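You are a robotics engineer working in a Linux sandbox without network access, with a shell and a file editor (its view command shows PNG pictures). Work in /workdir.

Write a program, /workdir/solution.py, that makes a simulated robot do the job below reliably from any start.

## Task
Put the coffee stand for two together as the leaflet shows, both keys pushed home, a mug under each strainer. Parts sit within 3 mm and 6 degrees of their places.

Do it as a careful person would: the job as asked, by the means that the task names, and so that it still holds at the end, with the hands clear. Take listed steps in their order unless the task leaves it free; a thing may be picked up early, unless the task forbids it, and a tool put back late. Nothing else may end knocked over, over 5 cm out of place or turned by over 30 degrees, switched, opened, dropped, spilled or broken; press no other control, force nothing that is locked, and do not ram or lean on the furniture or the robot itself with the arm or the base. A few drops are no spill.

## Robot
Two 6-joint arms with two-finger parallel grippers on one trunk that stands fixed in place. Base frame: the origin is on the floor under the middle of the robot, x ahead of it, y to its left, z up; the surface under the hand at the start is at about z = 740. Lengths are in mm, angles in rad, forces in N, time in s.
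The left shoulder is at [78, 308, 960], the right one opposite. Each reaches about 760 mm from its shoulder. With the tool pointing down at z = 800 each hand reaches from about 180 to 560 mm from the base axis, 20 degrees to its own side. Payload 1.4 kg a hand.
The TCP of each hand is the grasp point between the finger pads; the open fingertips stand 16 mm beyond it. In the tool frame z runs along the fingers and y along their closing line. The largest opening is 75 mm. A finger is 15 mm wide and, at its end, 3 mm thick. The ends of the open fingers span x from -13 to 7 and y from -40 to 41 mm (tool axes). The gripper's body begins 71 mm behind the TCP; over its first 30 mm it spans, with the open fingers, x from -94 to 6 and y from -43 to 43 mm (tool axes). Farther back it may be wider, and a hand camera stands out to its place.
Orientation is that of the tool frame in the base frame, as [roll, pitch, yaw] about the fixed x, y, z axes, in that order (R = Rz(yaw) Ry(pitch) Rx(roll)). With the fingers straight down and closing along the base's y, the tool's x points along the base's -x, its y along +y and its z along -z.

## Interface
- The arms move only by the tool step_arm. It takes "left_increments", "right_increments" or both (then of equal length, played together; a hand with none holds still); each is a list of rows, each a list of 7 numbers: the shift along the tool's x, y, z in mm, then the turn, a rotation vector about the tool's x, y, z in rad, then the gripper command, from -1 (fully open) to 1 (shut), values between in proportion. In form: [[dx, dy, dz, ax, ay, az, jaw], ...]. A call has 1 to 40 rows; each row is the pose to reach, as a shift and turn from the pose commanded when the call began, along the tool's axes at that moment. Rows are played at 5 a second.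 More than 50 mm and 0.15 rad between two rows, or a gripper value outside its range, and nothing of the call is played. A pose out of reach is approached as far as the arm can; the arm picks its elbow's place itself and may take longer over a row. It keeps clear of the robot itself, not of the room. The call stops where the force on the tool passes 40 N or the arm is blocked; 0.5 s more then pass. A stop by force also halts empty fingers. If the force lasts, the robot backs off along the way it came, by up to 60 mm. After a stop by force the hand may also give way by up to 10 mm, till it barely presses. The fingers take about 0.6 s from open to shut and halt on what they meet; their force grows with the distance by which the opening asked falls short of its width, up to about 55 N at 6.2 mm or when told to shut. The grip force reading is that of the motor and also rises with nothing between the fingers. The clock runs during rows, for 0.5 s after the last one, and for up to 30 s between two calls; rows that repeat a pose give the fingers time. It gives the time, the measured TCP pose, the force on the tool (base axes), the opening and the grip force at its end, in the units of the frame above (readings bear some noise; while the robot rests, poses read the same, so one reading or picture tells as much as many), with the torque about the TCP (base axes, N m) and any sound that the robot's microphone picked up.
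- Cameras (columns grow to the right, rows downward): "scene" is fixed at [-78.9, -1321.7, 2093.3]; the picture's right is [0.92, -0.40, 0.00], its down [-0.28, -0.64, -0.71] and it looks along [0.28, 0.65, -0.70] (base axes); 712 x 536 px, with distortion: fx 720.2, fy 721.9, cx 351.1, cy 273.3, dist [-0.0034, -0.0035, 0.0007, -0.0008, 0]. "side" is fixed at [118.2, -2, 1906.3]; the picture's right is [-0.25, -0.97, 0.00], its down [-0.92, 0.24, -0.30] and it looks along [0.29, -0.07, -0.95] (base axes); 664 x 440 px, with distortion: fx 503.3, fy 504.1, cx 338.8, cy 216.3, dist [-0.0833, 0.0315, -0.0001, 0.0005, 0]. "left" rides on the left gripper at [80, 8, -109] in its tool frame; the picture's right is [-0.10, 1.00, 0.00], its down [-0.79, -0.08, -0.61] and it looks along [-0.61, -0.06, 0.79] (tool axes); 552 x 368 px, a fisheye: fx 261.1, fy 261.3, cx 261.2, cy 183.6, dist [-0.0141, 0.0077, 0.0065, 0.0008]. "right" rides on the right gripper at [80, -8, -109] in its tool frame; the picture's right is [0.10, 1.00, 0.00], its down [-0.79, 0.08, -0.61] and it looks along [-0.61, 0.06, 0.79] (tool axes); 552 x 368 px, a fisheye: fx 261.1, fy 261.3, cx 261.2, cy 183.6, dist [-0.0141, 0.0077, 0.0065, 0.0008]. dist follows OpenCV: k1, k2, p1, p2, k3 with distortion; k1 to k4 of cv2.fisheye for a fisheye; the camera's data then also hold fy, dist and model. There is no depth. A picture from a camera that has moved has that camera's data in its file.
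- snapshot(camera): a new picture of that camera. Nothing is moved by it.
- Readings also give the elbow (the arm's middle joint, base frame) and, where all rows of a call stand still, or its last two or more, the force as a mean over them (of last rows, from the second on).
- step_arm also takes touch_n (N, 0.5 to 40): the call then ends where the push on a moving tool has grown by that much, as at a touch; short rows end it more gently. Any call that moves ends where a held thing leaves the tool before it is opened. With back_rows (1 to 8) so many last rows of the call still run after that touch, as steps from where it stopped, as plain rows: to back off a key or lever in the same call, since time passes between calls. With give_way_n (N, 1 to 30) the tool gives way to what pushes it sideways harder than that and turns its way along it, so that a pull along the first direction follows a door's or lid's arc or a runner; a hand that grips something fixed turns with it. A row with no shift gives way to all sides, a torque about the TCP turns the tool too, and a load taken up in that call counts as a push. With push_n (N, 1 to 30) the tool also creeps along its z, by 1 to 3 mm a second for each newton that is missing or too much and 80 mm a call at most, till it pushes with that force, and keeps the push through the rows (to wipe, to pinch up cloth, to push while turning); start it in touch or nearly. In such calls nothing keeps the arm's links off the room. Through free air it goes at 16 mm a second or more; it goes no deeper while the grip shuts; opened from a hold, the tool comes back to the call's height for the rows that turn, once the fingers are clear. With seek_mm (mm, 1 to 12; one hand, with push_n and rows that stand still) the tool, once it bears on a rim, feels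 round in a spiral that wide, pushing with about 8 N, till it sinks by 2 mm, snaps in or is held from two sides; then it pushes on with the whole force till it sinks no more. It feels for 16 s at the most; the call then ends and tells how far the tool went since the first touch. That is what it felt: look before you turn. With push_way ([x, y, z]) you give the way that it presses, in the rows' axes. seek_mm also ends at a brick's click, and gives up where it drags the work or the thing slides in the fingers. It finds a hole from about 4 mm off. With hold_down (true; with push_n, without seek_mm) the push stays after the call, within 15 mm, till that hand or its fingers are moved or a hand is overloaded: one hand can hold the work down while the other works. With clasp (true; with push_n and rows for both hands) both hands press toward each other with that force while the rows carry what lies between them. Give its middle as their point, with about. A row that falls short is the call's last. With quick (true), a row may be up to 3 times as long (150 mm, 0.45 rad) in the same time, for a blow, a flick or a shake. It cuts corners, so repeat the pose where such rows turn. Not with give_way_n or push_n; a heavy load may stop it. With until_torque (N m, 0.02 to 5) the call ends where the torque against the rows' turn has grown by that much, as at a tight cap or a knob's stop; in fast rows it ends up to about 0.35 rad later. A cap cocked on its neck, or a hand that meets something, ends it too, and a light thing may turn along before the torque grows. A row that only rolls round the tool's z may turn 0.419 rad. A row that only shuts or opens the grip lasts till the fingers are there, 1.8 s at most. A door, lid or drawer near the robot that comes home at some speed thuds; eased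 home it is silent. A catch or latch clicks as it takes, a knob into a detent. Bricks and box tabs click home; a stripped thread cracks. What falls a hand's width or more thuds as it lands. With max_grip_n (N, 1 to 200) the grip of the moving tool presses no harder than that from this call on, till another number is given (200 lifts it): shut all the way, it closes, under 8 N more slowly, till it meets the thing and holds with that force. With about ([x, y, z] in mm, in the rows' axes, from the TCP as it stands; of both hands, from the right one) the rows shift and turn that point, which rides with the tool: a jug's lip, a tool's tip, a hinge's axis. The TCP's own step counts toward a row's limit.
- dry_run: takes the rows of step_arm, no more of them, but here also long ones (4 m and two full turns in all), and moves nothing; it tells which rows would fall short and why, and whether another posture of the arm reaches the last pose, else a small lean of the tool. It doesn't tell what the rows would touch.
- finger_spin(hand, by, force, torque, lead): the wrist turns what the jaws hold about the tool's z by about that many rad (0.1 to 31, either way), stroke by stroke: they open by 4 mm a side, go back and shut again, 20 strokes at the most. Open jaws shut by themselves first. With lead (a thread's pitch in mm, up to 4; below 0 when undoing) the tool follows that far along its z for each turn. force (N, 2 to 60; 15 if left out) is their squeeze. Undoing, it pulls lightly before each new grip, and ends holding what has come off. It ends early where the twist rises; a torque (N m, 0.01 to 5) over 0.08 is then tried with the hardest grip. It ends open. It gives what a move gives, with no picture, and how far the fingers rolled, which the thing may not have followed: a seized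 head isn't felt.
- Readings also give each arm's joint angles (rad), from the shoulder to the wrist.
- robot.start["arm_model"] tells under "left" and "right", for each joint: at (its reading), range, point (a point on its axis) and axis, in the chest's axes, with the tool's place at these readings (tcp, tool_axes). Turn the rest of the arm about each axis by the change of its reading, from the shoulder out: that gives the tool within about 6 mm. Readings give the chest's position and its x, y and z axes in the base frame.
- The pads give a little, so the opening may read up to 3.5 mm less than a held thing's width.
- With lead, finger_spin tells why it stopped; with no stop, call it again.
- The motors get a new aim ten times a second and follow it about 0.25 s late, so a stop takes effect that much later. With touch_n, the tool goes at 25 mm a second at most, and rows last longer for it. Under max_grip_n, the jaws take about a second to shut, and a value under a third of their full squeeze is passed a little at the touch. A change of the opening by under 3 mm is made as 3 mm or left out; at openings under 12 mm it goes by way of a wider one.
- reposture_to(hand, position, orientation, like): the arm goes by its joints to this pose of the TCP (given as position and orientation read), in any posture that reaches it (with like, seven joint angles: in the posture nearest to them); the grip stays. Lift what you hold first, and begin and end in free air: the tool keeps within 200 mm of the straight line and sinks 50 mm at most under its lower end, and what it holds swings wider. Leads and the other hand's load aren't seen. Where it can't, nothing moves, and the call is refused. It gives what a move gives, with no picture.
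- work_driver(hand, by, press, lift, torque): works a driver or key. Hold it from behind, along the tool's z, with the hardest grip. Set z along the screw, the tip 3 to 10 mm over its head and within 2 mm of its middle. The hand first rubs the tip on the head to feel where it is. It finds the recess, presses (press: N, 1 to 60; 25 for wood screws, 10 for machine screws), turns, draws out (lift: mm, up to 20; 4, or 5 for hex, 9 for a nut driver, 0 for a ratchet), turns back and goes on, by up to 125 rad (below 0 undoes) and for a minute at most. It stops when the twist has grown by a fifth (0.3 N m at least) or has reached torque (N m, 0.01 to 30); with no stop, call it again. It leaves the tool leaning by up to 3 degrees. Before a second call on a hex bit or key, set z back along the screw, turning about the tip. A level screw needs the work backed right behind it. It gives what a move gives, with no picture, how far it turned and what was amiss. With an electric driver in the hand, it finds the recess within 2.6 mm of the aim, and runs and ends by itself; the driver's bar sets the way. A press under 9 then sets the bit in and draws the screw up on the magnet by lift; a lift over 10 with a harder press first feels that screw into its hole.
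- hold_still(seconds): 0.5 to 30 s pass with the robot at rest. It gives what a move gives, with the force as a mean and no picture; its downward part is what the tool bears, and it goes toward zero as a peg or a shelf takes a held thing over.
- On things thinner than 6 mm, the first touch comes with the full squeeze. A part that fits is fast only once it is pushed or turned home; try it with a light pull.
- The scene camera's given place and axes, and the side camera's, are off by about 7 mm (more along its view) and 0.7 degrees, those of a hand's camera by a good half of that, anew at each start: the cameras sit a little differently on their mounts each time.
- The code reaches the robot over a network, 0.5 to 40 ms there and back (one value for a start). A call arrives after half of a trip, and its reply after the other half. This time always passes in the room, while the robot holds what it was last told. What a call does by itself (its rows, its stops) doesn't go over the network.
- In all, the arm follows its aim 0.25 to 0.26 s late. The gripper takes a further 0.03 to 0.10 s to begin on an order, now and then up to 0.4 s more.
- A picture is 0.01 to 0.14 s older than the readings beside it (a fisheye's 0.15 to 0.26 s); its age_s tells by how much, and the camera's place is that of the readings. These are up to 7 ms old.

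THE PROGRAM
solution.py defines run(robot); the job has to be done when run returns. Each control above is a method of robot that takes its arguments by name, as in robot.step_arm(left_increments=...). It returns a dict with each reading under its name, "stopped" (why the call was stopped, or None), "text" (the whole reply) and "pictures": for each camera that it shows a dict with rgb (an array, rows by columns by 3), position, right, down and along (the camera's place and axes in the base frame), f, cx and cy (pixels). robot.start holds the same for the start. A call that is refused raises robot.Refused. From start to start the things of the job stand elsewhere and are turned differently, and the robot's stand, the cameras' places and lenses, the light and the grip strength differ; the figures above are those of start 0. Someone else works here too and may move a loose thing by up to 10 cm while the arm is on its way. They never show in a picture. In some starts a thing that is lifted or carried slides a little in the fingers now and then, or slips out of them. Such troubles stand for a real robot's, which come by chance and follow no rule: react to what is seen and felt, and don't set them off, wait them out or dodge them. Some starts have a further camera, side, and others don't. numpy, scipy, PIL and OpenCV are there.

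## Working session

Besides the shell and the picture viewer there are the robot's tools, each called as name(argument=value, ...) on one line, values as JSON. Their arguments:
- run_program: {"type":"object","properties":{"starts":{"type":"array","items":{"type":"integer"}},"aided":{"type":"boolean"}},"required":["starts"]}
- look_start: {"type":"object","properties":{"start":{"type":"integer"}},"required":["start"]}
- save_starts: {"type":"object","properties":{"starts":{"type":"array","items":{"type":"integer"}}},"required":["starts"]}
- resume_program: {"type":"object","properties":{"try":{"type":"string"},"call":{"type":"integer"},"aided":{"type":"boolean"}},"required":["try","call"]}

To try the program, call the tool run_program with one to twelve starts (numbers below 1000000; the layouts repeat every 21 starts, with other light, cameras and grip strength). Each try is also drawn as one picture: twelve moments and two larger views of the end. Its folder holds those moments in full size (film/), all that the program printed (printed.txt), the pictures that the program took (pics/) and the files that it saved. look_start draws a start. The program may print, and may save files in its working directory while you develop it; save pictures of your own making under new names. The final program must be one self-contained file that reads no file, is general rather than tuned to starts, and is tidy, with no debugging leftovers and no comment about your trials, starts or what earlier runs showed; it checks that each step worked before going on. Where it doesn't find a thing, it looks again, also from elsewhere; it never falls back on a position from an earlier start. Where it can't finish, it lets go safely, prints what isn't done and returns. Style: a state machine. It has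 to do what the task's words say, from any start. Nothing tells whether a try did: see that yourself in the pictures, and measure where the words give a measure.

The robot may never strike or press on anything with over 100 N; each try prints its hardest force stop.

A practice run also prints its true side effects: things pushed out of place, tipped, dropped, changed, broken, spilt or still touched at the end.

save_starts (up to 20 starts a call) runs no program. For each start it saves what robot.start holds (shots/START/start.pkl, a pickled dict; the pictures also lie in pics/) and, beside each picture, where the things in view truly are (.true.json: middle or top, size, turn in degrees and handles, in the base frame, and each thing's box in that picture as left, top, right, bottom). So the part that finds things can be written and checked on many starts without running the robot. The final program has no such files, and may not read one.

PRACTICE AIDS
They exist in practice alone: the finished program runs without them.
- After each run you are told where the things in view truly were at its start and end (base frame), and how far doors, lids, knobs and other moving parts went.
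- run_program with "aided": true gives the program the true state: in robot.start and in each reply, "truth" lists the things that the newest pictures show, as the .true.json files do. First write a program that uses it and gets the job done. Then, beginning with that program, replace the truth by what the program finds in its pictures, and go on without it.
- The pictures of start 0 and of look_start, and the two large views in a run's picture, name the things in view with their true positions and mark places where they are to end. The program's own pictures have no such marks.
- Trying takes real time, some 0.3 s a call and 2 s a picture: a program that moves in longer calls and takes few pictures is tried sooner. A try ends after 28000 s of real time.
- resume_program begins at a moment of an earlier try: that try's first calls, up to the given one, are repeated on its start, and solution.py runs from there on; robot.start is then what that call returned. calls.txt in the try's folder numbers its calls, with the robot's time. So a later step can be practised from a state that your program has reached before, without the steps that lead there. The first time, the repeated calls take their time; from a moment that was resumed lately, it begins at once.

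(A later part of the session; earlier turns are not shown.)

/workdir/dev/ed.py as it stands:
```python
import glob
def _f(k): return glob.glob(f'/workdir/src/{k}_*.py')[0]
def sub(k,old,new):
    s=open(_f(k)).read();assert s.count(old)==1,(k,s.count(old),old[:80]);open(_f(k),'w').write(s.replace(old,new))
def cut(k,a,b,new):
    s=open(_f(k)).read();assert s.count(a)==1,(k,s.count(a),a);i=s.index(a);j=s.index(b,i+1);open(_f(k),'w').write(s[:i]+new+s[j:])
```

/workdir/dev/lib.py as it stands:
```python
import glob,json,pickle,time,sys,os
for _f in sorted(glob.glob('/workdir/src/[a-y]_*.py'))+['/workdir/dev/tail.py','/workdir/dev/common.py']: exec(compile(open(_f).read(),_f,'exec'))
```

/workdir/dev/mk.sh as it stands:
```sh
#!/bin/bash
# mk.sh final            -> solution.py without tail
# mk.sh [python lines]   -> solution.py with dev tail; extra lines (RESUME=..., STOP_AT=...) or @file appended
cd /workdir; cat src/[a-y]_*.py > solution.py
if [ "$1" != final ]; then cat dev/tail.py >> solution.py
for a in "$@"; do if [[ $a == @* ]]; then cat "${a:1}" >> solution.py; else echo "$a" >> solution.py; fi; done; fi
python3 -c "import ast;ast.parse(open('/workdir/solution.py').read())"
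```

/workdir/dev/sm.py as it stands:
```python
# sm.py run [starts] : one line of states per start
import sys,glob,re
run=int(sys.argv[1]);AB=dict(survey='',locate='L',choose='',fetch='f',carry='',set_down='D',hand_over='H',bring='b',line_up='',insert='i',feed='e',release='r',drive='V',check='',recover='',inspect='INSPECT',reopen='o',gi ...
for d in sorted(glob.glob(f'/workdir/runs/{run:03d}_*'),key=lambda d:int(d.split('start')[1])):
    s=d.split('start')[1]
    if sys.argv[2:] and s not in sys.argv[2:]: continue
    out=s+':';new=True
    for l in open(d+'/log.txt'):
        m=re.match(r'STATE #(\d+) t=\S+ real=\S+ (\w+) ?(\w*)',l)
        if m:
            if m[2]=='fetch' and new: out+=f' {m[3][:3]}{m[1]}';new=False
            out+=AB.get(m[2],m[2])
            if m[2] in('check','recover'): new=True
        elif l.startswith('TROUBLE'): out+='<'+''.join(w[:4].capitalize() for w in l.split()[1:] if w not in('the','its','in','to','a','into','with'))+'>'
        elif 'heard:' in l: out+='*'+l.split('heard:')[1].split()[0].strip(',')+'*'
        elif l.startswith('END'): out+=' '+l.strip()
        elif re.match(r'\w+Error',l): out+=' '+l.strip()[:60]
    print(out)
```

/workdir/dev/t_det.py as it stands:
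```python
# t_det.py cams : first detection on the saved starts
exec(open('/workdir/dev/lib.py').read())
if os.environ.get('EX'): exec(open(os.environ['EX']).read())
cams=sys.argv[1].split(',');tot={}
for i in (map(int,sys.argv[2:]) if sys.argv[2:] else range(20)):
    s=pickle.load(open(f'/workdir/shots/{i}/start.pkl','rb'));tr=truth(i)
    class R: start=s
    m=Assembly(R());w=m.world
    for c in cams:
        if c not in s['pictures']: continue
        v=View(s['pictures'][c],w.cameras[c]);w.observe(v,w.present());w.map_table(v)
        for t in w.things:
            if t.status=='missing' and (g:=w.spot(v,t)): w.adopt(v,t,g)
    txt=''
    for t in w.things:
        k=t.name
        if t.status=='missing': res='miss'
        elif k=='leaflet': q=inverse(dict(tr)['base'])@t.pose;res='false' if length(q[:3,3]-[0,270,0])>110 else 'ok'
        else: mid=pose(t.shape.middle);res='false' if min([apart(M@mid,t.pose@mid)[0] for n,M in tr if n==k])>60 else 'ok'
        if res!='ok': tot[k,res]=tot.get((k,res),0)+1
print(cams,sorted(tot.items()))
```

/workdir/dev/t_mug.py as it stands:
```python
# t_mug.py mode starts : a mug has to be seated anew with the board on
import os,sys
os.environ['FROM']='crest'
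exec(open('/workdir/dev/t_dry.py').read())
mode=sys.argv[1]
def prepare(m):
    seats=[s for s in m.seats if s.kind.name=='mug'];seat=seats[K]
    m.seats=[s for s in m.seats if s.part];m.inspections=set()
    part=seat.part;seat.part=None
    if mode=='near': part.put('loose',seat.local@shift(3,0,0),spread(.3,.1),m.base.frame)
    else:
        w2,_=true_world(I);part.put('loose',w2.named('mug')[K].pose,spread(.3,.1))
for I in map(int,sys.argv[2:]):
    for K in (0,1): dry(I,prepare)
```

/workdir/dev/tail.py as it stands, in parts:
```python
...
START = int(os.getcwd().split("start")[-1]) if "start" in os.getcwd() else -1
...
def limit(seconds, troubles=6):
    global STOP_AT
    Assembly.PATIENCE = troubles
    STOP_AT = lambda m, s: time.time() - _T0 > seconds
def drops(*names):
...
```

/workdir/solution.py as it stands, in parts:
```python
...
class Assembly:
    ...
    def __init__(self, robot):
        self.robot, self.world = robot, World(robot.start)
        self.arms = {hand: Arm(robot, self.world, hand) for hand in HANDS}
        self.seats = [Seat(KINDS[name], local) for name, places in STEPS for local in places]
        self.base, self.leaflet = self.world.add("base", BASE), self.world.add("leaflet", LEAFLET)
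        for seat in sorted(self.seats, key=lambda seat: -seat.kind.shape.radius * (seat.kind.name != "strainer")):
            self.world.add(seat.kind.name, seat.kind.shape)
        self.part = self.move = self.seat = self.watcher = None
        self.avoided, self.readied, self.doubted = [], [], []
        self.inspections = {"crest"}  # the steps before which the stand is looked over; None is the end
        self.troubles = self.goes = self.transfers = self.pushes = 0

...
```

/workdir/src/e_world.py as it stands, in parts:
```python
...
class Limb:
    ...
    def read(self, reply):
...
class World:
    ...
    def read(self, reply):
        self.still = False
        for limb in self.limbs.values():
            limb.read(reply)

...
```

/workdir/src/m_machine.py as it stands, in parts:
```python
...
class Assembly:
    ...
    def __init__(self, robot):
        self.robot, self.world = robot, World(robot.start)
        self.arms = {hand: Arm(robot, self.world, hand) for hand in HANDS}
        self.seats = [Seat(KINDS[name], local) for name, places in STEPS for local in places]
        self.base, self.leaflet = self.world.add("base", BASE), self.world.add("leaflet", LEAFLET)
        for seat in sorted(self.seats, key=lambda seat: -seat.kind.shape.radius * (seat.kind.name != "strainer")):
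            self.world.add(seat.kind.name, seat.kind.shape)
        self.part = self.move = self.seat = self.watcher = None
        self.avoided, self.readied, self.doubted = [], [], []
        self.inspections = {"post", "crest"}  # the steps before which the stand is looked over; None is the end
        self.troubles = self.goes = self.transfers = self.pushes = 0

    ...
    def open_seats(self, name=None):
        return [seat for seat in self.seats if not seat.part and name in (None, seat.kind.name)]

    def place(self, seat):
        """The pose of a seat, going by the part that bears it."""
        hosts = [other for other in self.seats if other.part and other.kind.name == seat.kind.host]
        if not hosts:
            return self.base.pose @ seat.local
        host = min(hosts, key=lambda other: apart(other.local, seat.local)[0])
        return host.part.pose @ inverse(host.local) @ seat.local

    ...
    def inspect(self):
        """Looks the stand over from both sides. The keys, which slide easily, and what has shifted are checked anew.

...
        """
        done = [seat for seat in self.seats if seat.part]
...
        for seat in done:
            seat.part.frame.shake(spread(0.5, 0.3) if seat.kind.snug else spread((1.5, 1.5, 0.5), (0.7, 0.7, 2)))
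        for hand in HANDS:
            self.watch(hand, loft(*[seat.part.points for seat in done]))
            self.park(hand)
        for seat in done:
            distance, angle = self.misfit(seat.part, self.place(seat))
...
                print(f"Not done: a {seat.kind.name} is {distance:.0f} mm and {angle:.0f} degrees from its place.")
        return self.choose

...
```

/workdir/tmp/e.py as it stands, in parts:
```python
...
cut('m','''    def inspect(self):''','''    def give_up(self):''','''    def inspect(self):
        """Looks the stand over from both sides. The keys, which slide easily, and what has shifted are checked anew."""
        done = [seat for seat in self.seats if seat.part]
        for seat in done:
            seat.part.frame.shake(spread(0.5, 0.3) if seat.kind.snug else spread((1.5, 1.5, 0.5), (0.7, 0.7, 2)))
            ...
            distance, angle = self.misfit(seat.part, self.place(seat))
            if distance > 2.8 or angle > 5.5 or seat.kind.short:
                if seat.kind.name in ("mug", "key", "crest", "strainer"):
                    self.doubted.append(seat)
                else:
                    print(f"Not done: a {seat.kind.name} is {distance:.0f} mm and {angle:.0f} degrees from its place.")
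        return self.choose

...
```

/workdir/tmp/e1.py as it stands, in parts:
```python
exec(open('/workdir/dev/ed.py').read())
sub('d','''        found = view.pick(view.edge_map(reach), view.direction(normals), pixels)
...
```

```bash
cd /workdir; cat src/h_arm.py; sed -n 95,150p src/g_plan.py
```

```text
# --------------------------------------------------------------------------------------------------- motion

LIGHT_GRIP, FULL_GRIP = 3, 200


class Trouble(Exception):
    """A step didn't work out."""


def between(start, end, shares):
    step = to_twist(inverse(start) @ end)
    return start @ from_twist(np.multiply.outer(shares, step))


class Arm:
    """Moves one arm. Its joints are soft, so fine moves are corrected by the readings as they go."""

    def __init__(self, robot, world, hand):
        self.robot, self.world, self.hand, self.limb = robot, world, hand, world.limbs[hand]
        self.aim, self.gap, self.goal = self.limb.reading, self.limb.gap, None

    def send(self, aims, gaps=None, **options):
        """Commands these poses, and openings with them, in a row each if they allow. Tells whether all were played."""
        starts = np.concatenate([self.aim[None], aims[:-1]])
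        distance, angle = apart(starts, aims)
        counts = np.maximum(distance / 48, angle / 8).astype(int) + 1
        aims = np.concatenate([between(*leg, np.arange(1, count + 1) / count) for *leg, count in zip(starts, aims, counts)])
        gaps = np.repeat(np.broadcast_to(self.gap if gaps is None else gaps, counts.shape), counts)
        rows = np.c_[to_twist(inverse(self.aim) @ aims), np.clip(1 - gaps / 37.5, -1, 1)]
        reply = self.robot.step_arm(**{self.hand + "_increments": rows.tolist()}, **options)
        self.world.read(reply)
        played = not reply["stopped"] and "as far as the arm can" not in reply["text"]
        self.aim, self.gap, self.goal = aims[-1] if played else self.limb.reading, gaps[-1], None
        return played

    def play(self, aims):
        played = self.send(aims)
        if self.limb.held and not self.grips():
            raise Trouble(f"the {self.limb.held.name} has left the fingers")
        if not played:
            raise Trouble(f"the {self.hand} arm was stopped")

    def grips(self):
        return self.limb.gap > self.limb.grasp.widths / 2 - 1

    def rest(self):
        self.play(self.aim[None])

    def set_gap(self, gap):
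        if abs(self.gap - gap) > 1.5:
            self.send(np.repeat([self.aim], 3, 0), gap, max_grip_n=FULL_GRIP)

    def close_during(self, step, gap):
        """Narrows the opening while the tool makes a step."""
        shares = np.arange(1, 15) / 14
        self.send(between(self.aim, self.aim @ step, shares), self.gap + shares * (gap - self.gap), max_grip_n=LIGHT_GRIP)

    def pinch(self, width):
        """Shuts the fingers, no harder than it takes to get them to a width, and eases off. Gives the least gap."""
        for force in (LIGHT_GRIP, 12, FULL_GRIP):
            self.send(np.repeat([self.aim], 4, 0), 0, max_grip_n=force)
            if self.limb.gap < width:
                break
        least = self.limb.gap
        self.ease_open(12)
        return least

    def ease_open(self, by):
        """Opens the fingers bit by bit, so that nothing springs back."""
        gaps = np.repeat(self.limb.gap + np.arange(-3, by, 3.2), 3).clip(0, 75)
        self.send(np.repeat([self.aim], len(gaps), 0), gaps)

    def first_in_reach(self, *goals):
        return next((goal for goal in goals if self.limb.linkage.reach(goal)[1] > 0.03), goals[-1])

    def travel(self, goal, scene):
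        """Takes the tool through free space to a pose; the closer the quarters, the slower."""
        linkage = self.limb.linkage
        angles, room = linkage.reach(goal)
        tries = ((22, np.inf), (18, 200), (12, 100), (8, 100)) if room > 0 else ()
        found = next(filter(None, (route(self.limb, scene, angles, *terms) for terms in tries)), None)
        if not found:
            raise Trouble(f"the {self.hand} arm has no free way")
        path, clearance = loft(linkage.true_angles, found[0]), found[1]
        tools = forward(self.hand, path)[0]
        distance, angle = apart(tools[:-1], tools[1:])
        effort = np.r_[0, np.cumsum(np.maximum(distance / 42, angle / 6.2) / (clearance / 24).clip(0.3, 1))]
        marks = np.linspace(0, effort[-1], int(effort[-1]) + 2)[1:]
        aims = np.array([linkage.reading_at(angles) for angles in np.stack([np.interp(marks, effort, q) for q in path.T], 1)])
        aims = np.concatenate([between(self.aim, self.limb.reading, [0.5]), aims])
        for some in np.array_split(aims, len(aims) // 21 + 1):
            self.play(some)

    def require_near(self, goal, distance):
        """Fine moves aren't checked against the things round the arm, so they have to be small."""
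        if (apart(self.limb.pose, goal) > np.array((distance, 24))).any():
            raise Trouble(f"the {self.hand} hand isn't lined up with its work")

    def nudge(self, goal, rows=1, gain=0.7):
        """Commands the step from the last goal to a new one near by, and a share of what the tool still lacked."""
        linkage, reading = self.limb.linkage, self.limb.reading
        self.require_near(goal, 70)
        start = reading if self.goal is None else between(self.goal, reading, gain)
        target = linkage.reading_at(linkage.reach(goal)[0])
        angles = backward(self.hand, self.aim @ inverse(start) @ target)[0]
        aim = forward(self.hand, angles.clip(LOWEST + 0.005, HIGHEST - 0.005))[0]
        distance, angle = apart(self.aim, aim)
        rows = int(max(rows, distance / 15 + 1, angle / 4 + 1))
        self.play(between(self.aim, aim, np.arange(1, rows + 1) / rows))
        self.goal = target

    def settle(self, goal, within, point=(0, 0, 0), way=np.zeros(3)):
        """Corrects the tool's pose until a point that rides with it is within so many mm, or more along a way."""
        for _ in range(5):
            error = carry(self.limb.pose, [point])[0] - carry(goal, [point])[0]
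            if length(error - 0.7 * way * (error @ way)) < within and apart(self.limb.pose, goal)[1] < 0.7 * within:
                break
            self.nudge(goal, 2)

    def glide(self, goal, stride=12):
        """Goes straight to a pose in short steps."""
        start = self.limb.pose
        self.require_near(goal, 140)
        count = int(apart(start, goal)[0] / stride) + 1
        for step in between(start, goal, np.arange(1, count + 1) / count):
            self.nudge(step)

    def rock(self, way, point, degrees):
        """Turns the tool about a line along a way through a point, and takes it round a small circle across that."""
        hinge, first = pose(carry(self.limb.reading, [point])[0]), unit(np.cross(way, RANDOM.normal(size=3)))
        turned = hinge @ from_twist(np.r_[0, 0, 0, way * np.radians(degrees)]) @ inverse(hinge) @ self.aim
        circle = np.array([first, np.cross(way, first), -first, np.cross(first, way), first, 0 * way])
        self.play(pose(2.5 * circle) @ turned)

    def press(self, goal, way, point, gates=(), guided=-np.inf, end=-5, lead=11, rocking=0):
        """Creeps along a direction through a pose until something holds the tool back, and then eases off.

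        Before each gate, a distance from the pose, it waits for a point that rides with the tool to come into line.
        The command runs ahead of the tool by the lead at most. Over the last guided mm the work leads the tool
        sideways, and a push from above may be firmer; held up before that, the tool rocks to and fro by ever more
        steps of so many degrees. With an end of 0, it barely touches down. Gives how far the point stopped short.
        """
        def lack():
            return carry(goal, [point])[0] - carry(self.limb.pose, [point])[0]

        def advance(stride):
            moved = max(0, least - lack() @ way)
            return least - moved, max(0, ahead + stride - 2.5 * moved)

        def most_ahead():
            return 18 if least < guided and way @ DOWN > 0.5 else 4 if least < 3 and not end else lead

        ahead, touching, least, waits = 0, self.aim, lack() @ way, 0
        turns = [rocking * steps for steps in (-4, 3, -2, 1, 0) if rocking]
        while ahead < most_ahead() and least > end:
            if least < guided:
                goal = pose(way * (lack() @ way)) @ between(self.limb.pose, pose(-way * (lack() @ way)) @ goal, 0.7)
            short, stride = lack() @ way, 3.5
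            if any(-1 < short - gate < 5 for gate in gates):
                stride = 2 * (waits > 6 or ahead > 4 or length(lack() - short * way) < 0.7)
            waits = (waits + (not stride)) * (stride < 3)
            if self.goal is not None:
                self.goal = pose(way * ((self.limb.reading - self.goal)[:3, 3] @ way)) @ self.goal
            self.nudge(pose(way * (stride - short)) @ goal, gain=0.5)
            least, ahead = advance(stride)
            while turns and ahead >= lead and least > guided:
                self.rock(way, point, turns.pop())
                least, ahead = advance(0) if least - lack() @ way > 1 else (least, ahead)
                goal = pose(way * (lack() @ way)) @ self.limb.pose
            if ahead < 4.2:
                touching = self.aim
        self.play(between(self.aim, touching, [0.5, 1]))
        return least
    cost: float
    hand: str
    grasp: Grasps
    ending: str
    goal: np.ndarray
    taker: Grasps = None


def exit_costs(linkage, scene, tools, grasps):
    """For grasps at these poses: the cost of the first of the EXITS that is free, and which one that is."""
    costs, chosen = np.full(len(tools), np.inf), np.zeros(len(tools), int)
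    for index, way in enumerate(EXITS):
        left = np.flatnonzero((costs > 2 + 0.1 * index) & grasps.exits[:, index])
        worst = np.zeros(len(left))
        for share in (1, 0.6, 0.25):
            balls = hand_balls(linkage.hand, grasps.openings[left])
            worst = np.maximum(worst, posture_costs(linkage, scene, tools[left] @ pose(share * way), balls))
            better = worst + 0.1 * index < costs[left]
            left, worst = left[better], worst[better]
        costs[left], chosen[left] = worst + 0.1 * index, index
    return costs, chosen


def shortlist(costs, count):
    """Marks a varied choice of the cheaper ones among finite costs."""
    chosen = np.argsort(costs + RANDOM.exponential(2, costs.shape), None)[:count]
    return np.isin(np.arange(costs.size), chosen).reshape(costs.shape) & np.isfinite(costs)


class Planner:
    """Finds the first move of the cheapest chain that takes a part from where it is to one of some seats."""
    STOP, HAND_OVER = 2.5, 3.0

    def __init__(self, world, part, scene, avoided=()):
        self.world, self.part, self.kind, self.scene = world, part, part.kind, scene
        self.grasps = self.kind.grasps
        holder = world.holder(part)
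        if holder:
            self.grasps += replace(holder.grasp, tools=inverse(part.frame.local))[None]
            self.taking = np.full((2, len(self.grasps)), np.inf)
            self.taking[HANDS.index(holder.hand), -1] = 0
        else:
            self.taking = self.costs(part.pose[None], (0, 0, world.lift(part)))[0]
            if scene.leeway and part.kind.mass < 0.1 and np.isfinite(self.taking).sum() < 4:
                self.grasps += self.slanted()
                self.taking = self.costs(part.pose[None], (0, 0, world.lift(part)))[0]
            self.taking += 8 / max(1, np.isfinite(self.taking).sum())  # a few grasps only are easily lost
        for hand, tool in avoided:
            distance, angle = apart(self.grasps.tools, tool)
            self.taking[HANDS.index(hand), (distance < 15) & (angle < 20)] += 2

    def slanted(self):
        """More grasps of a light part that lies at the limit of reach."""
        found = self.grasps[:0]
        for hand in HANDS * 12:
            grasps = self.kind.slanted(30000)
```

```bash
cd /workdir; export OMP_NUM_THREADS=1; pkill -f t_mug.py; python3 - <<'EOF'
exec(open('/workdir/dev/ed.py').read())
sub('m','''self.inspections = {"crest"}  #''','''self.inspections = {"post", "crest"}  #''')
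sub('m','''        """Looks the stand over from both sides. The keys, which slide easily, and what has shifted are checked anew."""
        done = [seat for seat in self.seats if seat.part]
''','''        """Looks the stand over from both sides. The keys, which slide easily, and what has shifted are checked anew.

        Parts that later ones have built in or hidden are left alone.
        """
        done = [seat for seat in self.seats if seat.part]
        within_reach = ("mug",) if self.open_seats("board") else ("key", "crest", "strainer")
''')
sub('m','''            if distance > 2.8 or angle > 5.5 or seat.kind.short:
                if seat.kind.name in ("mug", "key", "crest", "strainer"):
                    self.doubted.append(seat)
                else:
                    print(f"Not done: a {seat.kind.name} is {distance:.0f} mm and {angle:.0f} degrees from its place.")
''','''            if seat.kind.name in within_reach:
                self.doubted += [seat] * bool(distance > min(2.8, seat.kind.allowance + 0.2) or angle > 5 or seat.kind.short)
            elif not self.open_seats() and (distance > 3.5 + 1.5 * (seat.kind.name == "dish") or angle > 7):
                print(f"Not done: a {seat.kind.name} is {distance:.0f} mm and {angle:.0f} degrees from its place.")
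''')
EOF
timeout 200 python3 dev/t_dry.py 0 1 2>&1 | cut -c1-500 & timeout 300 python3 dev/t_det.py scene 2>&1 | tail -22 | cut -c1-200; wait
```

```text
0 66s 752c 179l  dish:r70(2) dish:r4(9) mug:r56(2) mug:r56(6) set_down mug:l56(2) inspect board:r65(16) set_down post:l50(9) set_down post:l50(2) post:l50(8) set_down post:r50(3) board:r40(5) key:l18(5) drive key:l18(11) set_down key:r24(6) drive inspect crest:l8(4) strainer:r14(7) set_down strainer:r14(2) strainer:r14(7) set_down strainer:r14(2) inspect | 
1 37s 713c 173l  dish:r70(2) dish:r70(3) mug:r56(2) mug:r56(2) inspect post:l50(7) set_down post:r50(2) post:l50(8) set_down post:r50(3) board:l18(11) hand_over key:l24(7) drive key:l18(8) set_down key:r18(3) drive inspect crest:l8(2) strainer:r14(6) set_down strainer:l14(2) strainer:r14(6) set_down strainer:r14(2) inspect | 
['scene'] [(('base', 'miss'), 4), (('board', 'miss'), 1), (('crest', 'miss'), 1), (('dish', 'miss'), 6), (('key', 'miss'), 4), (('leaflet', 'false'), 2), (('leaflet', 'miss'), 2), (('mug', 'miss'), 3)
```

```bash
cd /workdir; cat > tmp/cfg.py <<'EOF'
limit(6000,16)
if START in (54,33,28,29,34):
    drops('mug','mug')
    STOP_AT=lambda m,s: time.time()-_T0>2500 or (s=='fetch' and m.part.name not in ('dish','mug'))
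EOF
dev/mk.sh @tmp/cfg.py; rm -rf runs/024_*/ck runs/024_*/pics
```

```text
(no output)
```

run_program(starts=[50,54,33,28,29,34,67,68,69,70,71,72], aided=true)

```text
start 50: the program ran to its end; ended at 1440 s after 1159 calls; force stops 0; side effects: none; picture: runs/025_start50/film.png
truly, at the start (base frame, mm): stand post middle [447.0, -25.0, 749.0], turned -180.0 degrees; wooden key middle [293.0, 59.0, 750.0], turned -128.0 degrees; drip dish middle [271.0, -410.0, 748.0], turned -4.0 degrees; blue enamel mug middle [275.0, -290.0, 771.0], turned -5.0 degrees; strainer cone middle [412.0, -699.0, 812.0], turned 0.0 degrees; stand post middle [463.0, 50.0, 749.0], turned 177.0 degrees; wooden key middle [332.0, 180.0, 750.0], turned 109.0 degrees; drip dish middle [605.0, -554.0, 748.0], turned 92.0 degrees; blue enamel mug middle [314.0, -556.0, 771.0], turned -49.0 degrees; strainer cone middle [508.0, -699.0, 812.0], turned 0.0 degrees; top board middle [600.0, -250.0, 759.0], turned -90.0 degrees; painted crest middle [530.0, 130.0, 776.0], turned 0.0 degrees; stand base middle [445.0, -250.0, 756.0], turned -90.0 degrees
truly, at the end (base frame, mm): stand post middle [445.0, -375.0, 870.0], turned -90.0 degrees; wooden key middle [445.0, -125.0, 972.0], turned -90.0 degrees; drip dish middle [445.0, -305.0, 776.0], turned 132.0 degrees; blue enamel mug middle [434.0, -193.0, 803.0], turned 179.0 degrees; strainer cone middle [422.0, -306.0, 937.0], turned -90.0 degrees; stand post middle [445.0, -125.0, 870.0], turned -90.0 degrees; wooden key middle [444.0, -376.0, 972.0], turned 90.0 degrees; drip dish middle [446.0, -194.0, 776.0], turned 92.0 degrees; blue enamel mug middle [433.0, -307.0, 803.0], turned 180.0 degrees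; strainer cone middle [421.0, -194.0, 937.0], turned -90.0 degrees; top board middle [445.0, -250.0, 955.0], turned -90.0 degrees; painted crest middle [487.0, -250.0, 982.0], turned 91.0 degrees; stand base middle [445.0, -250.0, 756.0], turned -90.0 degrees

start 54: the program ran to its end; ended at 618 s after 449 calls; force stops 0; side effects: none; picture: runs/025_start54/film.png
truly, at the start (base frame, mm): stand post middle [500.0, 224.0, 749.0], turned -179.0 degrees; wooden key middle [279.0, 328.0, 750.0], turned -104.0 degrees; drip dish middle [437.0, -261.0, 748.0], turned -174.0 degrees; blue enamel mug middle [720.0, -273.0, 771.0], turned -55.0 degrees; strainer cone middle [412.0, -449.0, 812.0], turned 0.0 degrees; stand post middle [504.0, 316.0, 749.0], turned 180.0 degrees; wooden key middle [649.0, 254.0, 750.0], turned 96.0 degrees; drip dish middle [289.0, -165.0, 748.0], turned -32.0 degrees; blue enamel mug middle [588.0, -260.0, 771.0], turned 97.0 degrees; strainer cone middle [508.0, -449.0, 812.0], turned 0.0 degrees; top board middle [600.0, 0.0, 759.0], turned -90.0 degrees; painted crest middle [530.0, 380.0, 776.0], turned 0.0 degrees; stand base middle [445.0, 0.0, 756.0], turned -90.0 degrees
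truly, at the end (base frame, mm): stand post middle [500.0, 224.0, 749.0], turned -179.0 degrees; wooden key middle [279.0, 328.0, 750.0], turned -104.0 degrees; drip dish middle [445.0, 56.0, 776.0], turned -130.0 degrees; blue enamel mug middle [435.0, -56.0, 803.0], turned -179.0 degrees; strainer cone middle [412.0, -449.0, 812.0], turned 0.0 degrees; stand post middle [504.0, 316.0, 749.0], turned 180.0 degrees; wooden key middle [649.0, 254.0, 750.0], turned 96.0 degrees; drip dish middle [446.0, -56.0, 776.0], turned -16.0 degrees; blue enamel mug middle [434.0, 56.0, 803.0], turned -180.0 degrees; strainer cone middle [508.0, -449.0, 812.0], turned 0.0 degrees; top board middle [600.0, 0.0, 759.0], turned -90.0 degrees; painted crest middle [530.0, 380.0, 776.0], turned 0.0 degrees
Trouble: the mug has left the fingers
Trouble: the mug has left the fingers

start 33: the program ran to its end; ended at 569 s after 414 calls; force stops 0; side effects: none; picture: runs/025_start33/film.png
truly, at the start (base frame, mm): stand post middle [500.0, 224.0, 749.0], turned -179.0 degrees; wooden key middle [279.0, 328.0, 750.0], turned -104.0 degrees; drip dish middle [437.0, -261.0, 748.0], turned -174.0 degrees; blue enamel mug middle [720.0, -273.0, 771.0], turned -55.0 degrees; strainer cone middle [412.0, -449.0, 812.0], turned 0.0 degrees; stand post middle [504.0, 316.0, 749.0], turned 180.0 degrees; wooden key middle [649.0, 254.0, 750.0], turned 96.0 degrees; drip dish middle [289.0, -165.0, 748.0], turned -32.0 degrees; blue enamel mug middle [588.0, -260.0, 771.0], turned 97.0 degrees; strainer cone middle [508.0, -449.0, 812.0], turned 0.0 degrees; top board middle [600.0, 0.0, 759.0], turned -90.0 degrees; painted crest middle [530.0, 380.0,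 776.0], turned 0.0 degrees; stand base middle [445.0, 0.0, 756.0], turned -90.0 degrees
truly, at the end (base frame, mm): stand post middle [500.0, 224.0, 749.0], turned -179.0 degrees; wooden key middle [279.0, 328.0, 750.0], turned -104.0 degrees; drip dish middle [444.0, 57.0, 776.0], turned -128.0 degrees; blue enamel mug middle [434.0, -55.0, 803.0], turned 179.0 degrees; strainer cone middle [412.0, -449.0, 812.0], turned 0.0 degrees; stand post middle [504.0, 316.0, 749.0], turned 180.0 degrees; wooden key middle [649.0, 254.0, 750.0], turned 96.0 degrees; drip dish middle [445.0, -56.0, 776.0], turned -1.0 degrees; blue enamel mug middle [434.0, 57.0, 803.0], turned -179.0 degrees; strainer cone middle [508.0, -449.0, 812.0], turned 0.0 degrees; top board middle [634.0, 6.0, 759.0], turned -91.0 degrees; painted crest middle [530.0, 380.0, 776.0], turned 0.0 degrees
Trouble: the mug has left the fingers
Trouble: the mug has left the fingers

start 28: the program ran to its end; ended at 797 s after 553 calls; force stops 0; side effects: none; picture: runs/025_start28/film.png
truly, at the start (base frame, mm): stand post middle [509.0, 314.0, 749.0], turned -174.0 degrees; wooden key middle [427.0, 576.0, 750.0], turned -141.0 degrees; drip dish middle [297.0, 18.0, 748.0], turned -111.0 degrees; blue enamel mug middle [574.0, -170.0, 771.0], turned -88.0 degrees; strainer cone middle [412.0, -349.0, 812.0], turned 0.0 degrees; stand post middle [441.0, 406.0, 749.0], turned 177.0 degrees; wooden key middle [330.0, 279.0, 750.0], turned 91.0 degrees; drip dish middle [292.0, -233.0, 748.0], turned 159.0 degrees; blue enamel mug middle [686.0, -210.0, 771.0], turned -47.0 degrees; strainer cone middle [508.0, -349.0, 812.0], turned 0.0 degrees; top board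 middle [600.0, 100.0, 759.0], turned -90.0 degrees; painted crest middle [530.0, 480.0, 776.0], turned 0.0 degrees; stand base middle [445.0, 100.0, 756.0], turned -90.0 degrees
truly, at the end (base frame, mm): stand post middle [509.0, 314.0, 749.0], turned -174.0 degrees; wooden key middle [427.0, 576.0, 750.0], turned -141.0 degrees; drip dish middle [445.0, 154.0, 776.0], turned -99.0 degrees; blue enamel mug middle [435.0, 45.0, 803.0], turned 179.0 degrees; strainer cone middle [412.0, -349.0, 812.0], turned 0.0 degrees; stand post middle [441.0, 406.0, 749.0], turned 177.0 degrees; wooden key middle [330.0, 279.0, 750.0], turned 91.0 degrees; drip dish middle [444.0, 44.0, 776.0], turned -127.0 degrees; blue enamel mug middle [434.0, 157.0, 803.0], turned -180.0 degrees; strainer cone middle [508.0, -349.0, 812.0], turned 0.0 degrees; top board middle [600.0, 100.0, 759.0], turned -90.0 degrees; painted crest middle [530.0, 480.0, 776.0], turned 0.0 degrees
Trouble: the mug has left the fingers
Trouble: the mug isn't where it was
Trouble: the mug isn't where it was
Trouble: the mug has left the fingers
Trouble: the mug isn't where it was

start 29: the program ran to its end; ended at 601 s after 438 calls; force stops 0; side effects: none; picture: runs/025_start29/film.png
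truly, at the start (base frame, mm): stand post middle [447.0, -25.0, 749.0], turned -180.0 degrees; wooden key middle [293.0, 59.0, 750.0], turned -128.0 degrees; drip dish middle [271.0, -410.0, 748.0], turned -4.0 degrees; blue enamel mug middle [275.0, -290.0, 771.0], turned -5.0 degrees; strainer cone middle [412.0, -699.0, 812.0], turned 0.0 degrees; stand post middle [463.0, 50.0, 749.0], turned 177.0 degrees; wooden key middle [332.0, 180.0, 750.0], turned 109.0 degrees; drip dish middle [605.0, -554.0, 748.0], turned 92.0 degrees; blue enamel mug middle [314.0, -556.0, 771.0], turned -49.0 degrees; strainer cone middle [508.0, -699.0, 812.0], turned 0.0 degrees; top board middle [600.0, -250.0, 759.0], turned -90.0 degrees; painted crest middle [530.0, 130.0, 776.0], turned 0.0 degrees; stand base middle [445.0, -250.0, 756.0], turned -90.0 degrees
truly, at the end (base frame, mm): stand post middle [447.0, -25.0, 749.0], turned -180.0 degrees; wooden key middle [293.0, 59.0, 750.0], turned -128.0 degrees; drip dish middle [446.0, -307.0, 776.0], turned -2.0 degrees; blue enamel mug middle [434.0, -306.0, 803.0], turned 179.0 degrees; strainer cone middle [412.0, -699.0, 812.0], turned 0.0 degrees; stand post middle [463.0, 50.0, 749.0], turned 177.0 degrees; wooden key middle [332.0, 180.0, 750.0], turned 109.0 degrees; drip dish middle [446.0, -194.0, 776.0], turned 91.0 degrees; blue enamel mug middle [434.0, -196.0, 803.0], turned -177.0 degrees; strainer cone middle [508.0, -699.0, 812.0], turned 0.0 degrees; top board middle [600.0, -250.0, 759.0], turned -90.0 degrees; painted crest middle [530.0, 130.0, 776.0], turned 0.0 degrees; stand base middle [445.0, -250.0, 756.0], turned -90.0 degrees
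Trouble: the mug has left the fingers
Trouble: the mug has left the fingers

start 34: the program ran to its end; ended at 572 s after 434 calls; force stops 0; side effects: none; picture: runs/025_start34/film.png
truly, at the start (base frame, mm): stand post middle [520.0, 103.0, 749.0], turned 177.0 degrees; wooden key middle [349.0, 289.0, 750.0], turned -76.0 degrees; drip dish middle [283.0, -405.0, 748.0], turned 64.0 degrees; blue enamel mug middle [313.0, -264.0, 771.0], turned -97.0 degrees; strainer cone middle [412.0, -549.0, 812.0], turned 0.0 degrees; stand post middle [514.0, 203.0, 749.0], turned 169.0 degrees; wooden key middle [513.0, 350.0, 750.0], turned -6.0 degrees; drip dish middle [676.0, -344.0, 748.0], turned 145.0 degrees; blue enamel mug middle [424.0, -327.0, 771.0], turned -159.0 degrees; strainer cone middle [508.0, -549.0, 812.0], turned 0.0 degrees; top board middle [642.0, -103.0, 759.0], turned -90.0 degrees; painted crest middle [530.0, 280.0, 776.0], turned 0.0 degrees; stand base middle [445.0, -100.0, 756.0], turned -90.0 degrees
truly, at the end (base frame, mm): stand post middle [520.0, 103.0, 749.0], turned 177.0 degrees; wooden key middle [349.0, 289.0, 750.0], turned -76.0 degrees; drip dish middle [446.0, -157.0, 776.0], turned 94.0 degrees; blue enamel mug middle [434.0, -43.0, 803.0], turned 178.0 degrees; strainer cone middle [412.0, -549.0, 812.0], turned 0.0 degrees; stand post middle [514.0, 203.0, 749.0], turned 169.0 degrees; wooden key middle [513.0, 350.0, 750.0], turned -6.0 degrees; drip dish middle [445.0, -43.0, 776.0], turned -70.0 degrees; blue enamel mug middle [435.0, -156.0, 803.0], turned -180.0 degrees; strainer cone middle [508.0, -549.0, 812.0], turned 0.0 degrees; top board middle [642.0, -103.0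, 759.0], turned -90.0 degrees; painted crest middle [530.0, 280.0, 776.0], turned 0.0 degrees
Trouble: the mug has left the fingers
Trouble: the mug has left the fingers

start 67: the program ran to its end; ended at 912 s after 713 calls; force stops 0; side effects: none; picture: runs/025_start67/film.png
truly, at the start (base frame, mm): stand post middle [512.0, -49.0, 749.0], turned 180.0 degrees; wooden key middle [628.0, 71.0, 750.0], turned -145.0 degrees; drip dish middle [447.0, -523.0, 748.0], turned -96.0 degrees; blue enamel mug middle [645.0, -517.0, 771.0], turned -130.0 degrees; strainer cone middle [412.0, -699.0, 812.0], turned 0.0 degrees; stand post middle [441.0, 74.0, 749.0], turned 177.0 degrees; wooden key middle [477.0, 179.0, 750.0], turned 179.0 degrees; drip dish middle [194.0, -470.0, 748.0], turned 10.0 degrees; blue enamel mug middle [276.0, -329.0, 771.0], turned -8.0 degrees; strainer cone middle [508.0, -699.0, 812.0], turned 0.0 degrees; top board middle [597.0, -251.0, 759.0], turned -90.0 degrees; painted crest middle [530.0, 130.0, 776.0], turned 0.0 degrees; stand base middle [445.0, -250.0, 756.0], turned -90.0 degrees
truly, at the end (base frame, mm): stand post middle [445.0, -375.0, 870.0], turned -90.0 degrees; wooden key middle [628.0, 71.0, 750.0], turned -145.0 degrees; drip dish middle [445.0, -195.0, 776.0], turned 144.0 degrees; blue enamel mug middle [435.0, -306.0, 803.0], turned 178.0 degrees; strainer cone middle [412.0, -699.0, 812.0], turned 0.0 degrees; stand post middle [445.0, -125.0, 870.0], turned -90.0 degrees; wooden key middle [424.0, 106.0, 750.0], turned -173.0 degrees; drip dish middle [444.0, -307.0, 776.0], turned 70.0 degrees; blue enamel mug middle [434.0, -194.0, 803.0], turned 179.0 degrees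; strainer cone middle [508.0, -699.0, 812.0], turned 0.0 degrees; top board middle [445.0, -250.0, 955.0], turned -90.0 degrees; painted crest middle [531.0, 128.0, 776.0], turned 0.0 degrees; stand base middle [445.0, -250.0, 756.0], turned -90.0 degrees
Trouble: no way on with the key
Trouble: no way on with the key
Trouble: no way on with the key
Trouble: no way on with the key
Trouble: no way on with the key
Trouble: no way on with the key
Trouble: no way on with the key
Trouble: no way on with the key
Not done: key, key, crest, strainer, strainer

start 68: the program ran to its end; ended at 1678 s after 1393 calls; force stops 0; side effects: none; picture: runs/025_start68/film.png
truly, at the start (base frame, mm): stand post middle [436.0, 6.0, 749.0], turned -180.0 degrees; wooden key middle [412.0, 218.0, 750.0], turned -22.0 degrees; drip dish middle [261.0, -550.0, 748.0], turned 18.0 degrees; blue enamel mug middle [260.0, -245.0, 771.0], turned -40.0 degrees; strainer cone middle [462.0, -649.0, 812.0], turned 0.0 degrees; stand post middle [491.0, 107.0, 749.0], turned 174.0 degrees; wooden key middle [501.0, 237.0, 750.0], turned -130.0 degrees; drip dish middle [348.0, -407.0, 748.0], turned -64.0 degrees; blue enamel mug middle [686.0, -494.0, 771.0], turned 77.0 degrees; strainer cone middle [558.0, -649.0, 812.0], turned 0.0 degrees; top board middle [665.0, -218.0, 759.0], turned 83.0 degrees; painted crest middle [580.0, 180.0, 776.0], turned 0.0 degrees
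truly, at the end (base frame, mm): stand post middle [495.0, -325.0, 870.0], turned -90.0 degrees; wooden key middle [495.0, -75.0, 972.0], turned -90.0 degrees; drip dish middle [494.0, -144.0, 776.0], turned 105.0 degrees; blue enamel mug middle [484.0, -258.0, 803.0], turned 178.0 degrees; strainer cone middle [471.0, -143.0, 937.0], turned -90.0 degrees; stand post middle [495.0, -75.0, 870.0], turned -90.0 degrees; wooden key middle [495.0, -325.0, 972.0], turned 90.0 degrees; drip dish middle [495.0, -257.0, 776.0], turned 176.0 degrees; blue enamel mug middle [485.0, -143.0, 803.0], turned -179.0 degrees; strainer cone middle [472.0, -256.0, 937.0], turned -90.0 degrees; top board middle [495.0, -200.0, 955.0], turned -90.0 degrees; painted crest middle [537.0, -200.0, 982.0], turned 92.0 degrees

start 69: the program ran to its end; ended at 1575 s after 1314 calls; force stops 0; side effects: none; picture: runs/025_start69/film.png
truly, at the start (base frame, mm): stand post middle [295.0, 674.0, 749.0], turned -138.0 degrees; wooden key middle [102.0, 855.0, 750.0], turned 10.0 degrees; drip dish middle [303.0, 286.0, 748.0], turned 50.0 degrees; blue enamel mug middle [495.0, 169.0, 771.0], turned 39.0 degrees; strainer cone middle [680.0, 115.0, 812.0], turned 45.0 degrees; stand post middle [184.0, 697.0, 749.0], turned -140.0 degrees; wooden key middle [210.0, 383.0, 750.0], turned 158.0 degrees; drip dish middle [596.0, 325.0, 748.0], turned -85.0 degrees; blue enamel mug middle [722.0, 394.0, 771.0], turned 91.0 degrees; strainer cone middle [747.0, 183.0, 812.0], turned 45.0 degrees; top board middle [495.0, 566.0, 759.0], turned -45.0 degrees; painted crest middle [177.0, 785.0, 776.0], turned 45.0 degrees; stand base middle [385.0, 456.0, 756.0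], turned -45.0 degrees
truly, at the end (base frame, mm): stand post middle [297.0, 544.0, 870.0], turned -45.0 degrees; wooden key middle [297.0, 544.0, 972.0], turned -45.0 degrees; drip dish middle [346.0, 497.0, 776.0], turned 170.0 degrees; blue enamel mug middle [339.0, 488.0, 803.0], turned -133.0 degrees; strainer cone middle [410.0, 399.0, 937.0], turned -46.0 degrees; stand post middle [474.0, 368.0, 870.0], turned -45.0 degrees; wooden key middle [474.0, 367.0, 972.0], turned 135.0 degrees; drip dish middle [426.0, 418.0, 776.0], turned -28.0 degrees; blue enamel mug middle [417.0, 409.0, 803.0], turned -136.0 degrees; strainer cone middle [330.0, 479.0, 937.0], turned -45.0 degrees; top board middle [386.0, 456.0, 955.0], turned -45.0 degrees; painted crest middle [416.0, 486.0, 982.0], turned -46.0 degrees; stand base middle [385.0, 456.0, 756.0], turned -45.0 degrees
Trouble: the mug has left the fingers

start 70: the program ran to its end; ended at 1529 s after 1247 calls; force stops 0; side effects: none; picture: runs/025_start70/film.png
truly, at the start (base frame, mm): stand post middle [509.0, 314.0, 749.0], turned -174.0 degrees; wooden key middle [426.0, 576.0, 750.0], turned -141.0 degrees; drip dish middle [297.0, 18.0, 748.0], turned -111.0 degrees; blue enamel mug middle [574.0, -170.0, 771.0], turned -88.0 degrees; strainer cone middle [412.0, -349.0, 812.0], turned 0.0 degrees; stand post middle [440.0, 406.0, 749.0], turned 177.0 degrees; wooden key middle [330.0, 279.0, 750.0], turned 91.0 degrees; drip dish middle [292.0, -233.0, 748.0], turned 159.0 degrees; blue enamel mug middle [686.0, -210.0, 771.0], turned -47.0 degrees; strainer cone middle [508.0, -349.0, 812.0], turned 0.0 degrees; top board middle [600.0, 100.0, 759.0],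 turned -90.0 degrees; painted crest middle [530.0, 480.0, 776.0], turned 0.0 degrees; stand base middle [445.0, 100.0, 756.0], turned -90.0 degrees
truly, at the end (base frame, mm): stand post middle [445.0, 225.0, 870.0], turned 91.0 degrees; wooden key middle [445.0, 225.0, 972.0], turned -89.0 degrees; drip dish middle [446.0, 157.0, 776.0], turned 55.0 degrees; blue enamel mug middle [433.0, 44.0, 803.0], turned -180.0 degrees; strainer cone middle [421.0, 45.0, 937.0], turned -89.0 degrees; stand post middle [445.0, -25.0, 870.0], turned -90.0 degrees; wooden key middle [445.0, -26.0, 972.0], turned 90.0 degrees; drip dish middle [446.0, 45.0, 776.0], turned -126.0 degrees; blue enamel mug middle [434.0, 157.0, 803.0], turned -179.0 degrees; strainer cone middle [422.0, 156.0, 937.0], turned -89.0 degrees; top board middle [445.0, 100.0, 955.0], turned -90.0 degrees; painted crest middle [488.0, 99.0, 982.0], turned -88.0 degrees
Trouble: the mug isn't where it was
Trouble: the board has left the fingers

start 71: the program ran to its end; ended at 1454 s after 1180 calls; force stops 0; side effects: none; picture: runs/025_start71/film.png
truly, at the start (base frame, mm): stand post middle [447.0, -25.0, 749.0], turned -180.0 degrees; wooden key middle [293.0, 59.0, 750.0], turned -128.0 degrees; drip dish middle [271.0, -410.0, 748.0], turned -4.0 degrees; blue enamel mug middle [275.0, -290.0, 771.0], turned -5.0 degrees; strainer cone middle [412.0, -699.0, 812.0], turned 0.0 degrees; stand post middle [463.0, 50.0, 749.0], turned 177.0 degrees; wooden key middle [332.0, 180.0, 750.0], turned 109.0 degrees; drip dish middle [605.0, -554.0, 748.0], turned 92.0 degrees; blue enamel mug middle [314.0, -556.0, 771.0], turned -49.0 degrees; strainer cone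 middle [508.0, -699.0, 812.0], turned 0.0 degrees; top board middle [600.0, -250.0, 759.0], turned -90.0 degrees; painted crest middle [530.0, 130.0, 776.0], turned 0.0 degrees; stand base middle [445.0, -250.0, 756.0], turned -90.0 degrees
truly, at the end (base frame, mm): stand post middle [445.0, -375.0, 870.0], turned -90.0 degrees; wooden key middle [445.0, -125.0, 972.0], turned -89.0 degrees; drip dish middle [445.0, -307.0, 776.0], turned -16.0 degrees; blue enamel mug middle [434.0, -193.0, 803.0], turned -178.0 degrees; strainer cone middle [422.0, -307.0, 937.0], turned -90.0 degrees; stand post middle [445.0, -125.0, 870.0], turned -89.0 degrees; wooden key middle [444.0, -376.0, 972.0], turned 90.0 degrees; drip dish middle [446.0, -195.0, 776.0], turned 93.0 degrees; blue enamel mug middle [435.0, -306.0, 803.0], turned 179.0 degrees; strainer cone middle [421.0, -194.0, 937.0], turned -90.0 degrees; top board middle [445.0, -250.0, 955.0], turned -90.0 degrees; painted crest middle [488.0, -251.0, 982.0], turned 90.0 degrees; stand base middle [445.0, -250.0, 756.0], turned -90.0 degrees
Trouble: the mug isn't where it was

start 72: the program ran to its end; ended at 1585 s after 1331 calls; force stops 0; side effects: none; picture: runs/025_start72/film.png
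truly, at the start (base frame, mm): stand post middle [437.0, 268.0, 749.0], turned 179.0 degrees; wooden key middle [296.0, 336.0, 750.0], turned 120.0 degrees; drip dish middle [296.0, 34.0, 748.0], turned -34.0 degrees; blue enamel mug middle [662.0, -270.0, 771.0], turned 51.0 degrees; strainer cone middle [412.0, -399.0, 812.0], turned 0.0 degrees; stand post middle [469.0, 360.0, 749.0], turned -179.0 degrees; wooden key middle [390.0, 437.0, 750.0], turned 83.0 degrees; drip dish middle [228.0, -172.0, 748.0], turned -104.0 degrees; blue enamel mug middle [544.0, -229.0, 771.0], turned -83.0 degrees; strainer cone middle [508.0, -399.0, 812.0], turned 0.0 degrees; top board middle [616.0, 58.0, 759.0], turned 78.0 degrees; painted crest middle [530.0, 430.0, 776.0], turned 0.0 degrees; stand base middle [445.0, 50.0, 756.0], turned -90.0 degrees
truly, at the end (base frame, mm): stand post middle [445.0, 175.0, 870.0], turned -90.0 degrees; wooden key middle [445.0, -76.0, 972.0], turned 89.0 degrees; drip dish middle [444.0, 105.0, 776.0], turned -33.0 degrees; strainer cone middle [420.0, 105.0, 937.0], turned -90.0 degrees; stand post middle [445.0, -75.0, 870.0], turned 90.0 degrees; wooden key middle [445.0, 175.0, 972.0], turned -90.0 degrees; drip dish middle [444.0, -5.0, 776.0], turned -29.0 degrees; blue enamel mug middle [435.0, -6.0, 803.0], turned 180.0 degrees; strainer cone middle [423.0, -6.0, 937.0], turned -90.0 degrees; top board middle [446.0, 50.0, 955.0], turned -90.0 degrees; painted crest middle [488.0, 50.0, 982.0], turned -89.0 degrees
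```

```bash
cd /workdir; python3 dev/sm.py 25; n=$(grep -n "no way on" runs/025_start67/log.txt | head -1 | cut -d: -f1); grep -n "STATE\|PLAN" runs/025_start67/log.txt | tail -52 | head -30
```

```text
28:L dis41fbir dis99fbir mug150fb<MugHasLeftFing>L mug183fDf<MugIsn'WherItWas>L mug250f<MugIsn'WherItWas>L mug264fb<MugHasLeftFing>L mug296fDf<MugIsn'WherItWas>L mug356fbir mug420fDfbirINSPECT pos553f END real=1079
29:L dis37fbir dis94fbir mug148fb<MugHasLeftFing>L mug190fDfb<MugHasLeftFing>L mug278fbir mug355fbirINSPECT pos438f END real=874
33:L dis39fbir dis89fbir mug148fb<MugHasLeftFing>L mug180fb<MugHasLeftFing>L mug214fbir mug289fDfbirINSPECT pos414f END real=842
34:L dis41fbir dis95fDfbir mug193fb<MugHasLeftFing>L mug221fH<MugHasLeftFing>L mug253fHbir mug357fbirINSPECT pos434f END real=868
50:L dis44fbir dis103fbir mug158fbir mug223fbirINSPECT pos304fbir pos374fDfbir boa492fbir key564fbierV key650fbierVINSPECTooo cre774fHbir str871fDfbir str1002fDfbirINSPECToo END real=1942
54:L dis42fbir dis99fbir mug163fb<MugHasLeftFing>L mug199fH<MugHasLeftFing>L mug230fHbir mug321fDfbirINSPECT pos449f END real=929
67:L dis44fbir dis102fbir mug165fbir mug228fbiirINSPECT pos351fbir pos430fHbir boa538fbir key610fDf<NoWayOnKey><NoWayOnKey><NoWayOnKey><NoWayOnKey><NoWayOnKey><NoWayOnKey><NoWayOnKey><NoWayOnKey>GIVEUP END real=1319
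68:L dis46fbir dis97fbir mug152fbir mug223fbiirINSPECT boa329fDfbirL pos466fHbir boa573fbir key645fbierV key736fDfbierVINSPECTooo cre912fHHbir str1034fDfbiir str1199fDfbiirINSPECToo END real=2253
69:L dis37fbir dis94fbir mug150fbir mug228fb<MugHasLeftFing>L mug261fDfbirINSPECT pos392fbir pos471fDfbir boa593fbir key670fDfbierV key839fbierVINSPECTooo cre960fbir str1024fDfbir str1156fHHbirINSPECToo END real=2145
70:L dis31fbir dis82fbir mug135fbir mug198f<MugIsn'WherItWas>L mug210fDfbirINSPECT pos349fbir pos418fDfbir boa540fb<BoarHasLeftFing>L boa570fbir key645fbierV key739fbierVINSPECTooo cre868fbir str930fDfbiir str1090fDfbirINSPECToo END real=2025
71:L dis42fbir dis94fbir mug143f<MugIsn'WherItWas>L mug155fbiir mug244fbirINSPECT pos320fbir pos396fHbir boa503fbir key578fbierV key666fbierVINSPECTooo cre785fHbir str880fDfbir str1016fDfbirINSPECToo END real=1915
72:L dis39fDfbir dis136fbir mug191fbir mug261fbirINSPECT pos350fbir pos420fDfbir boa540fHbir key645fbierV key741fbierVINSPECTooo cre863fbir str932fDfbiiir str1136fDfbiirINSPECToo END real=2192
631:STATE #448 t=568 real=839 carry post
636:PLAN post 0.5s left w50 tcp[  9.9  -0.1 126.9] z[-0.87 -0.    0.5 ] > hand [ 293.2  199.5 1004.9] cost 7.7
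637:STATE #450 t=568 real=842 hand_over post
672:STATE #477 t=606 real=891 carry post
677:PLAN post 0.0s right w18 tcp[  0.2   1.5 183.8] z[-0.   -0.56 -0.83] > seat [ 436.6 -374.7  753.2] cost 1.4
678:STATE #479 t=607 real=894 bring post
694:STATE #489 t=629 real=926 line_up post
704:STATE #494 t=633 real=935 insert post
735:STATE #520 t=654 real=973 release post
745:STATE #528 t=665 real=985 check post
759:STATE #536 t=682 real=1002 choose post
764:PLAN board 0.1s right w40 tcp[-0.  -2.5 10.5] z[ 0.    0.26 -0.97] > seat [ 437.2 -249.8  948.1] cost 3.2
765:STATE #538 t=686 real=1005 fetch board
789:STATE #557 t=706 real=1025 carry board
794:PLAN board 0.0s right w40 tcp[-0.  -3.4  8.1] z[ 0.    0.25 -0.97] > seat [ 437.2 -249.8  948.1] cost 1.0
795:STATE #559 t=706 real=1027 bring board
808:STATE #567 t=723 real=1051 line_up board
818:STATE #572 t=726 real=1061 insert board
847:STATE #596 t=744 real=1095 release board
857:STATE #604 t=755 real=1104 check board
862:STATE #606 t=756 real=1107 choose board
869:PLAN key 1.2s left w18 tcp[-13.6   0.   21.8] z[-0.09  0.   -1.  ] > stop [402. 146. 740.] cost 8.0
870:STATE #610 t=767 real=1119 fetch key
896:STATE #631 t=789 real=1138 carry key
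901:PLAN key 0.6s left w18 tcp[-12.5  -0.2  21.4] z[-0.02  0.   -1.  ] > stop [414. 110. 740.] cost 6.7
902:STATE #633 t=790 real=1140 set_down key
932:PLAN key 0.1s right w18 tcp[-9.   0.  19.3] z[-0.57  0.   -0.82] > seat [ 437.7 -107.9  962.1] cost 3.1
933:STATE #657 t=813 real=1167 fetch key
961:STATE #680 t=841 real=1190 carry key
966:PLAN key 5.1s None
```

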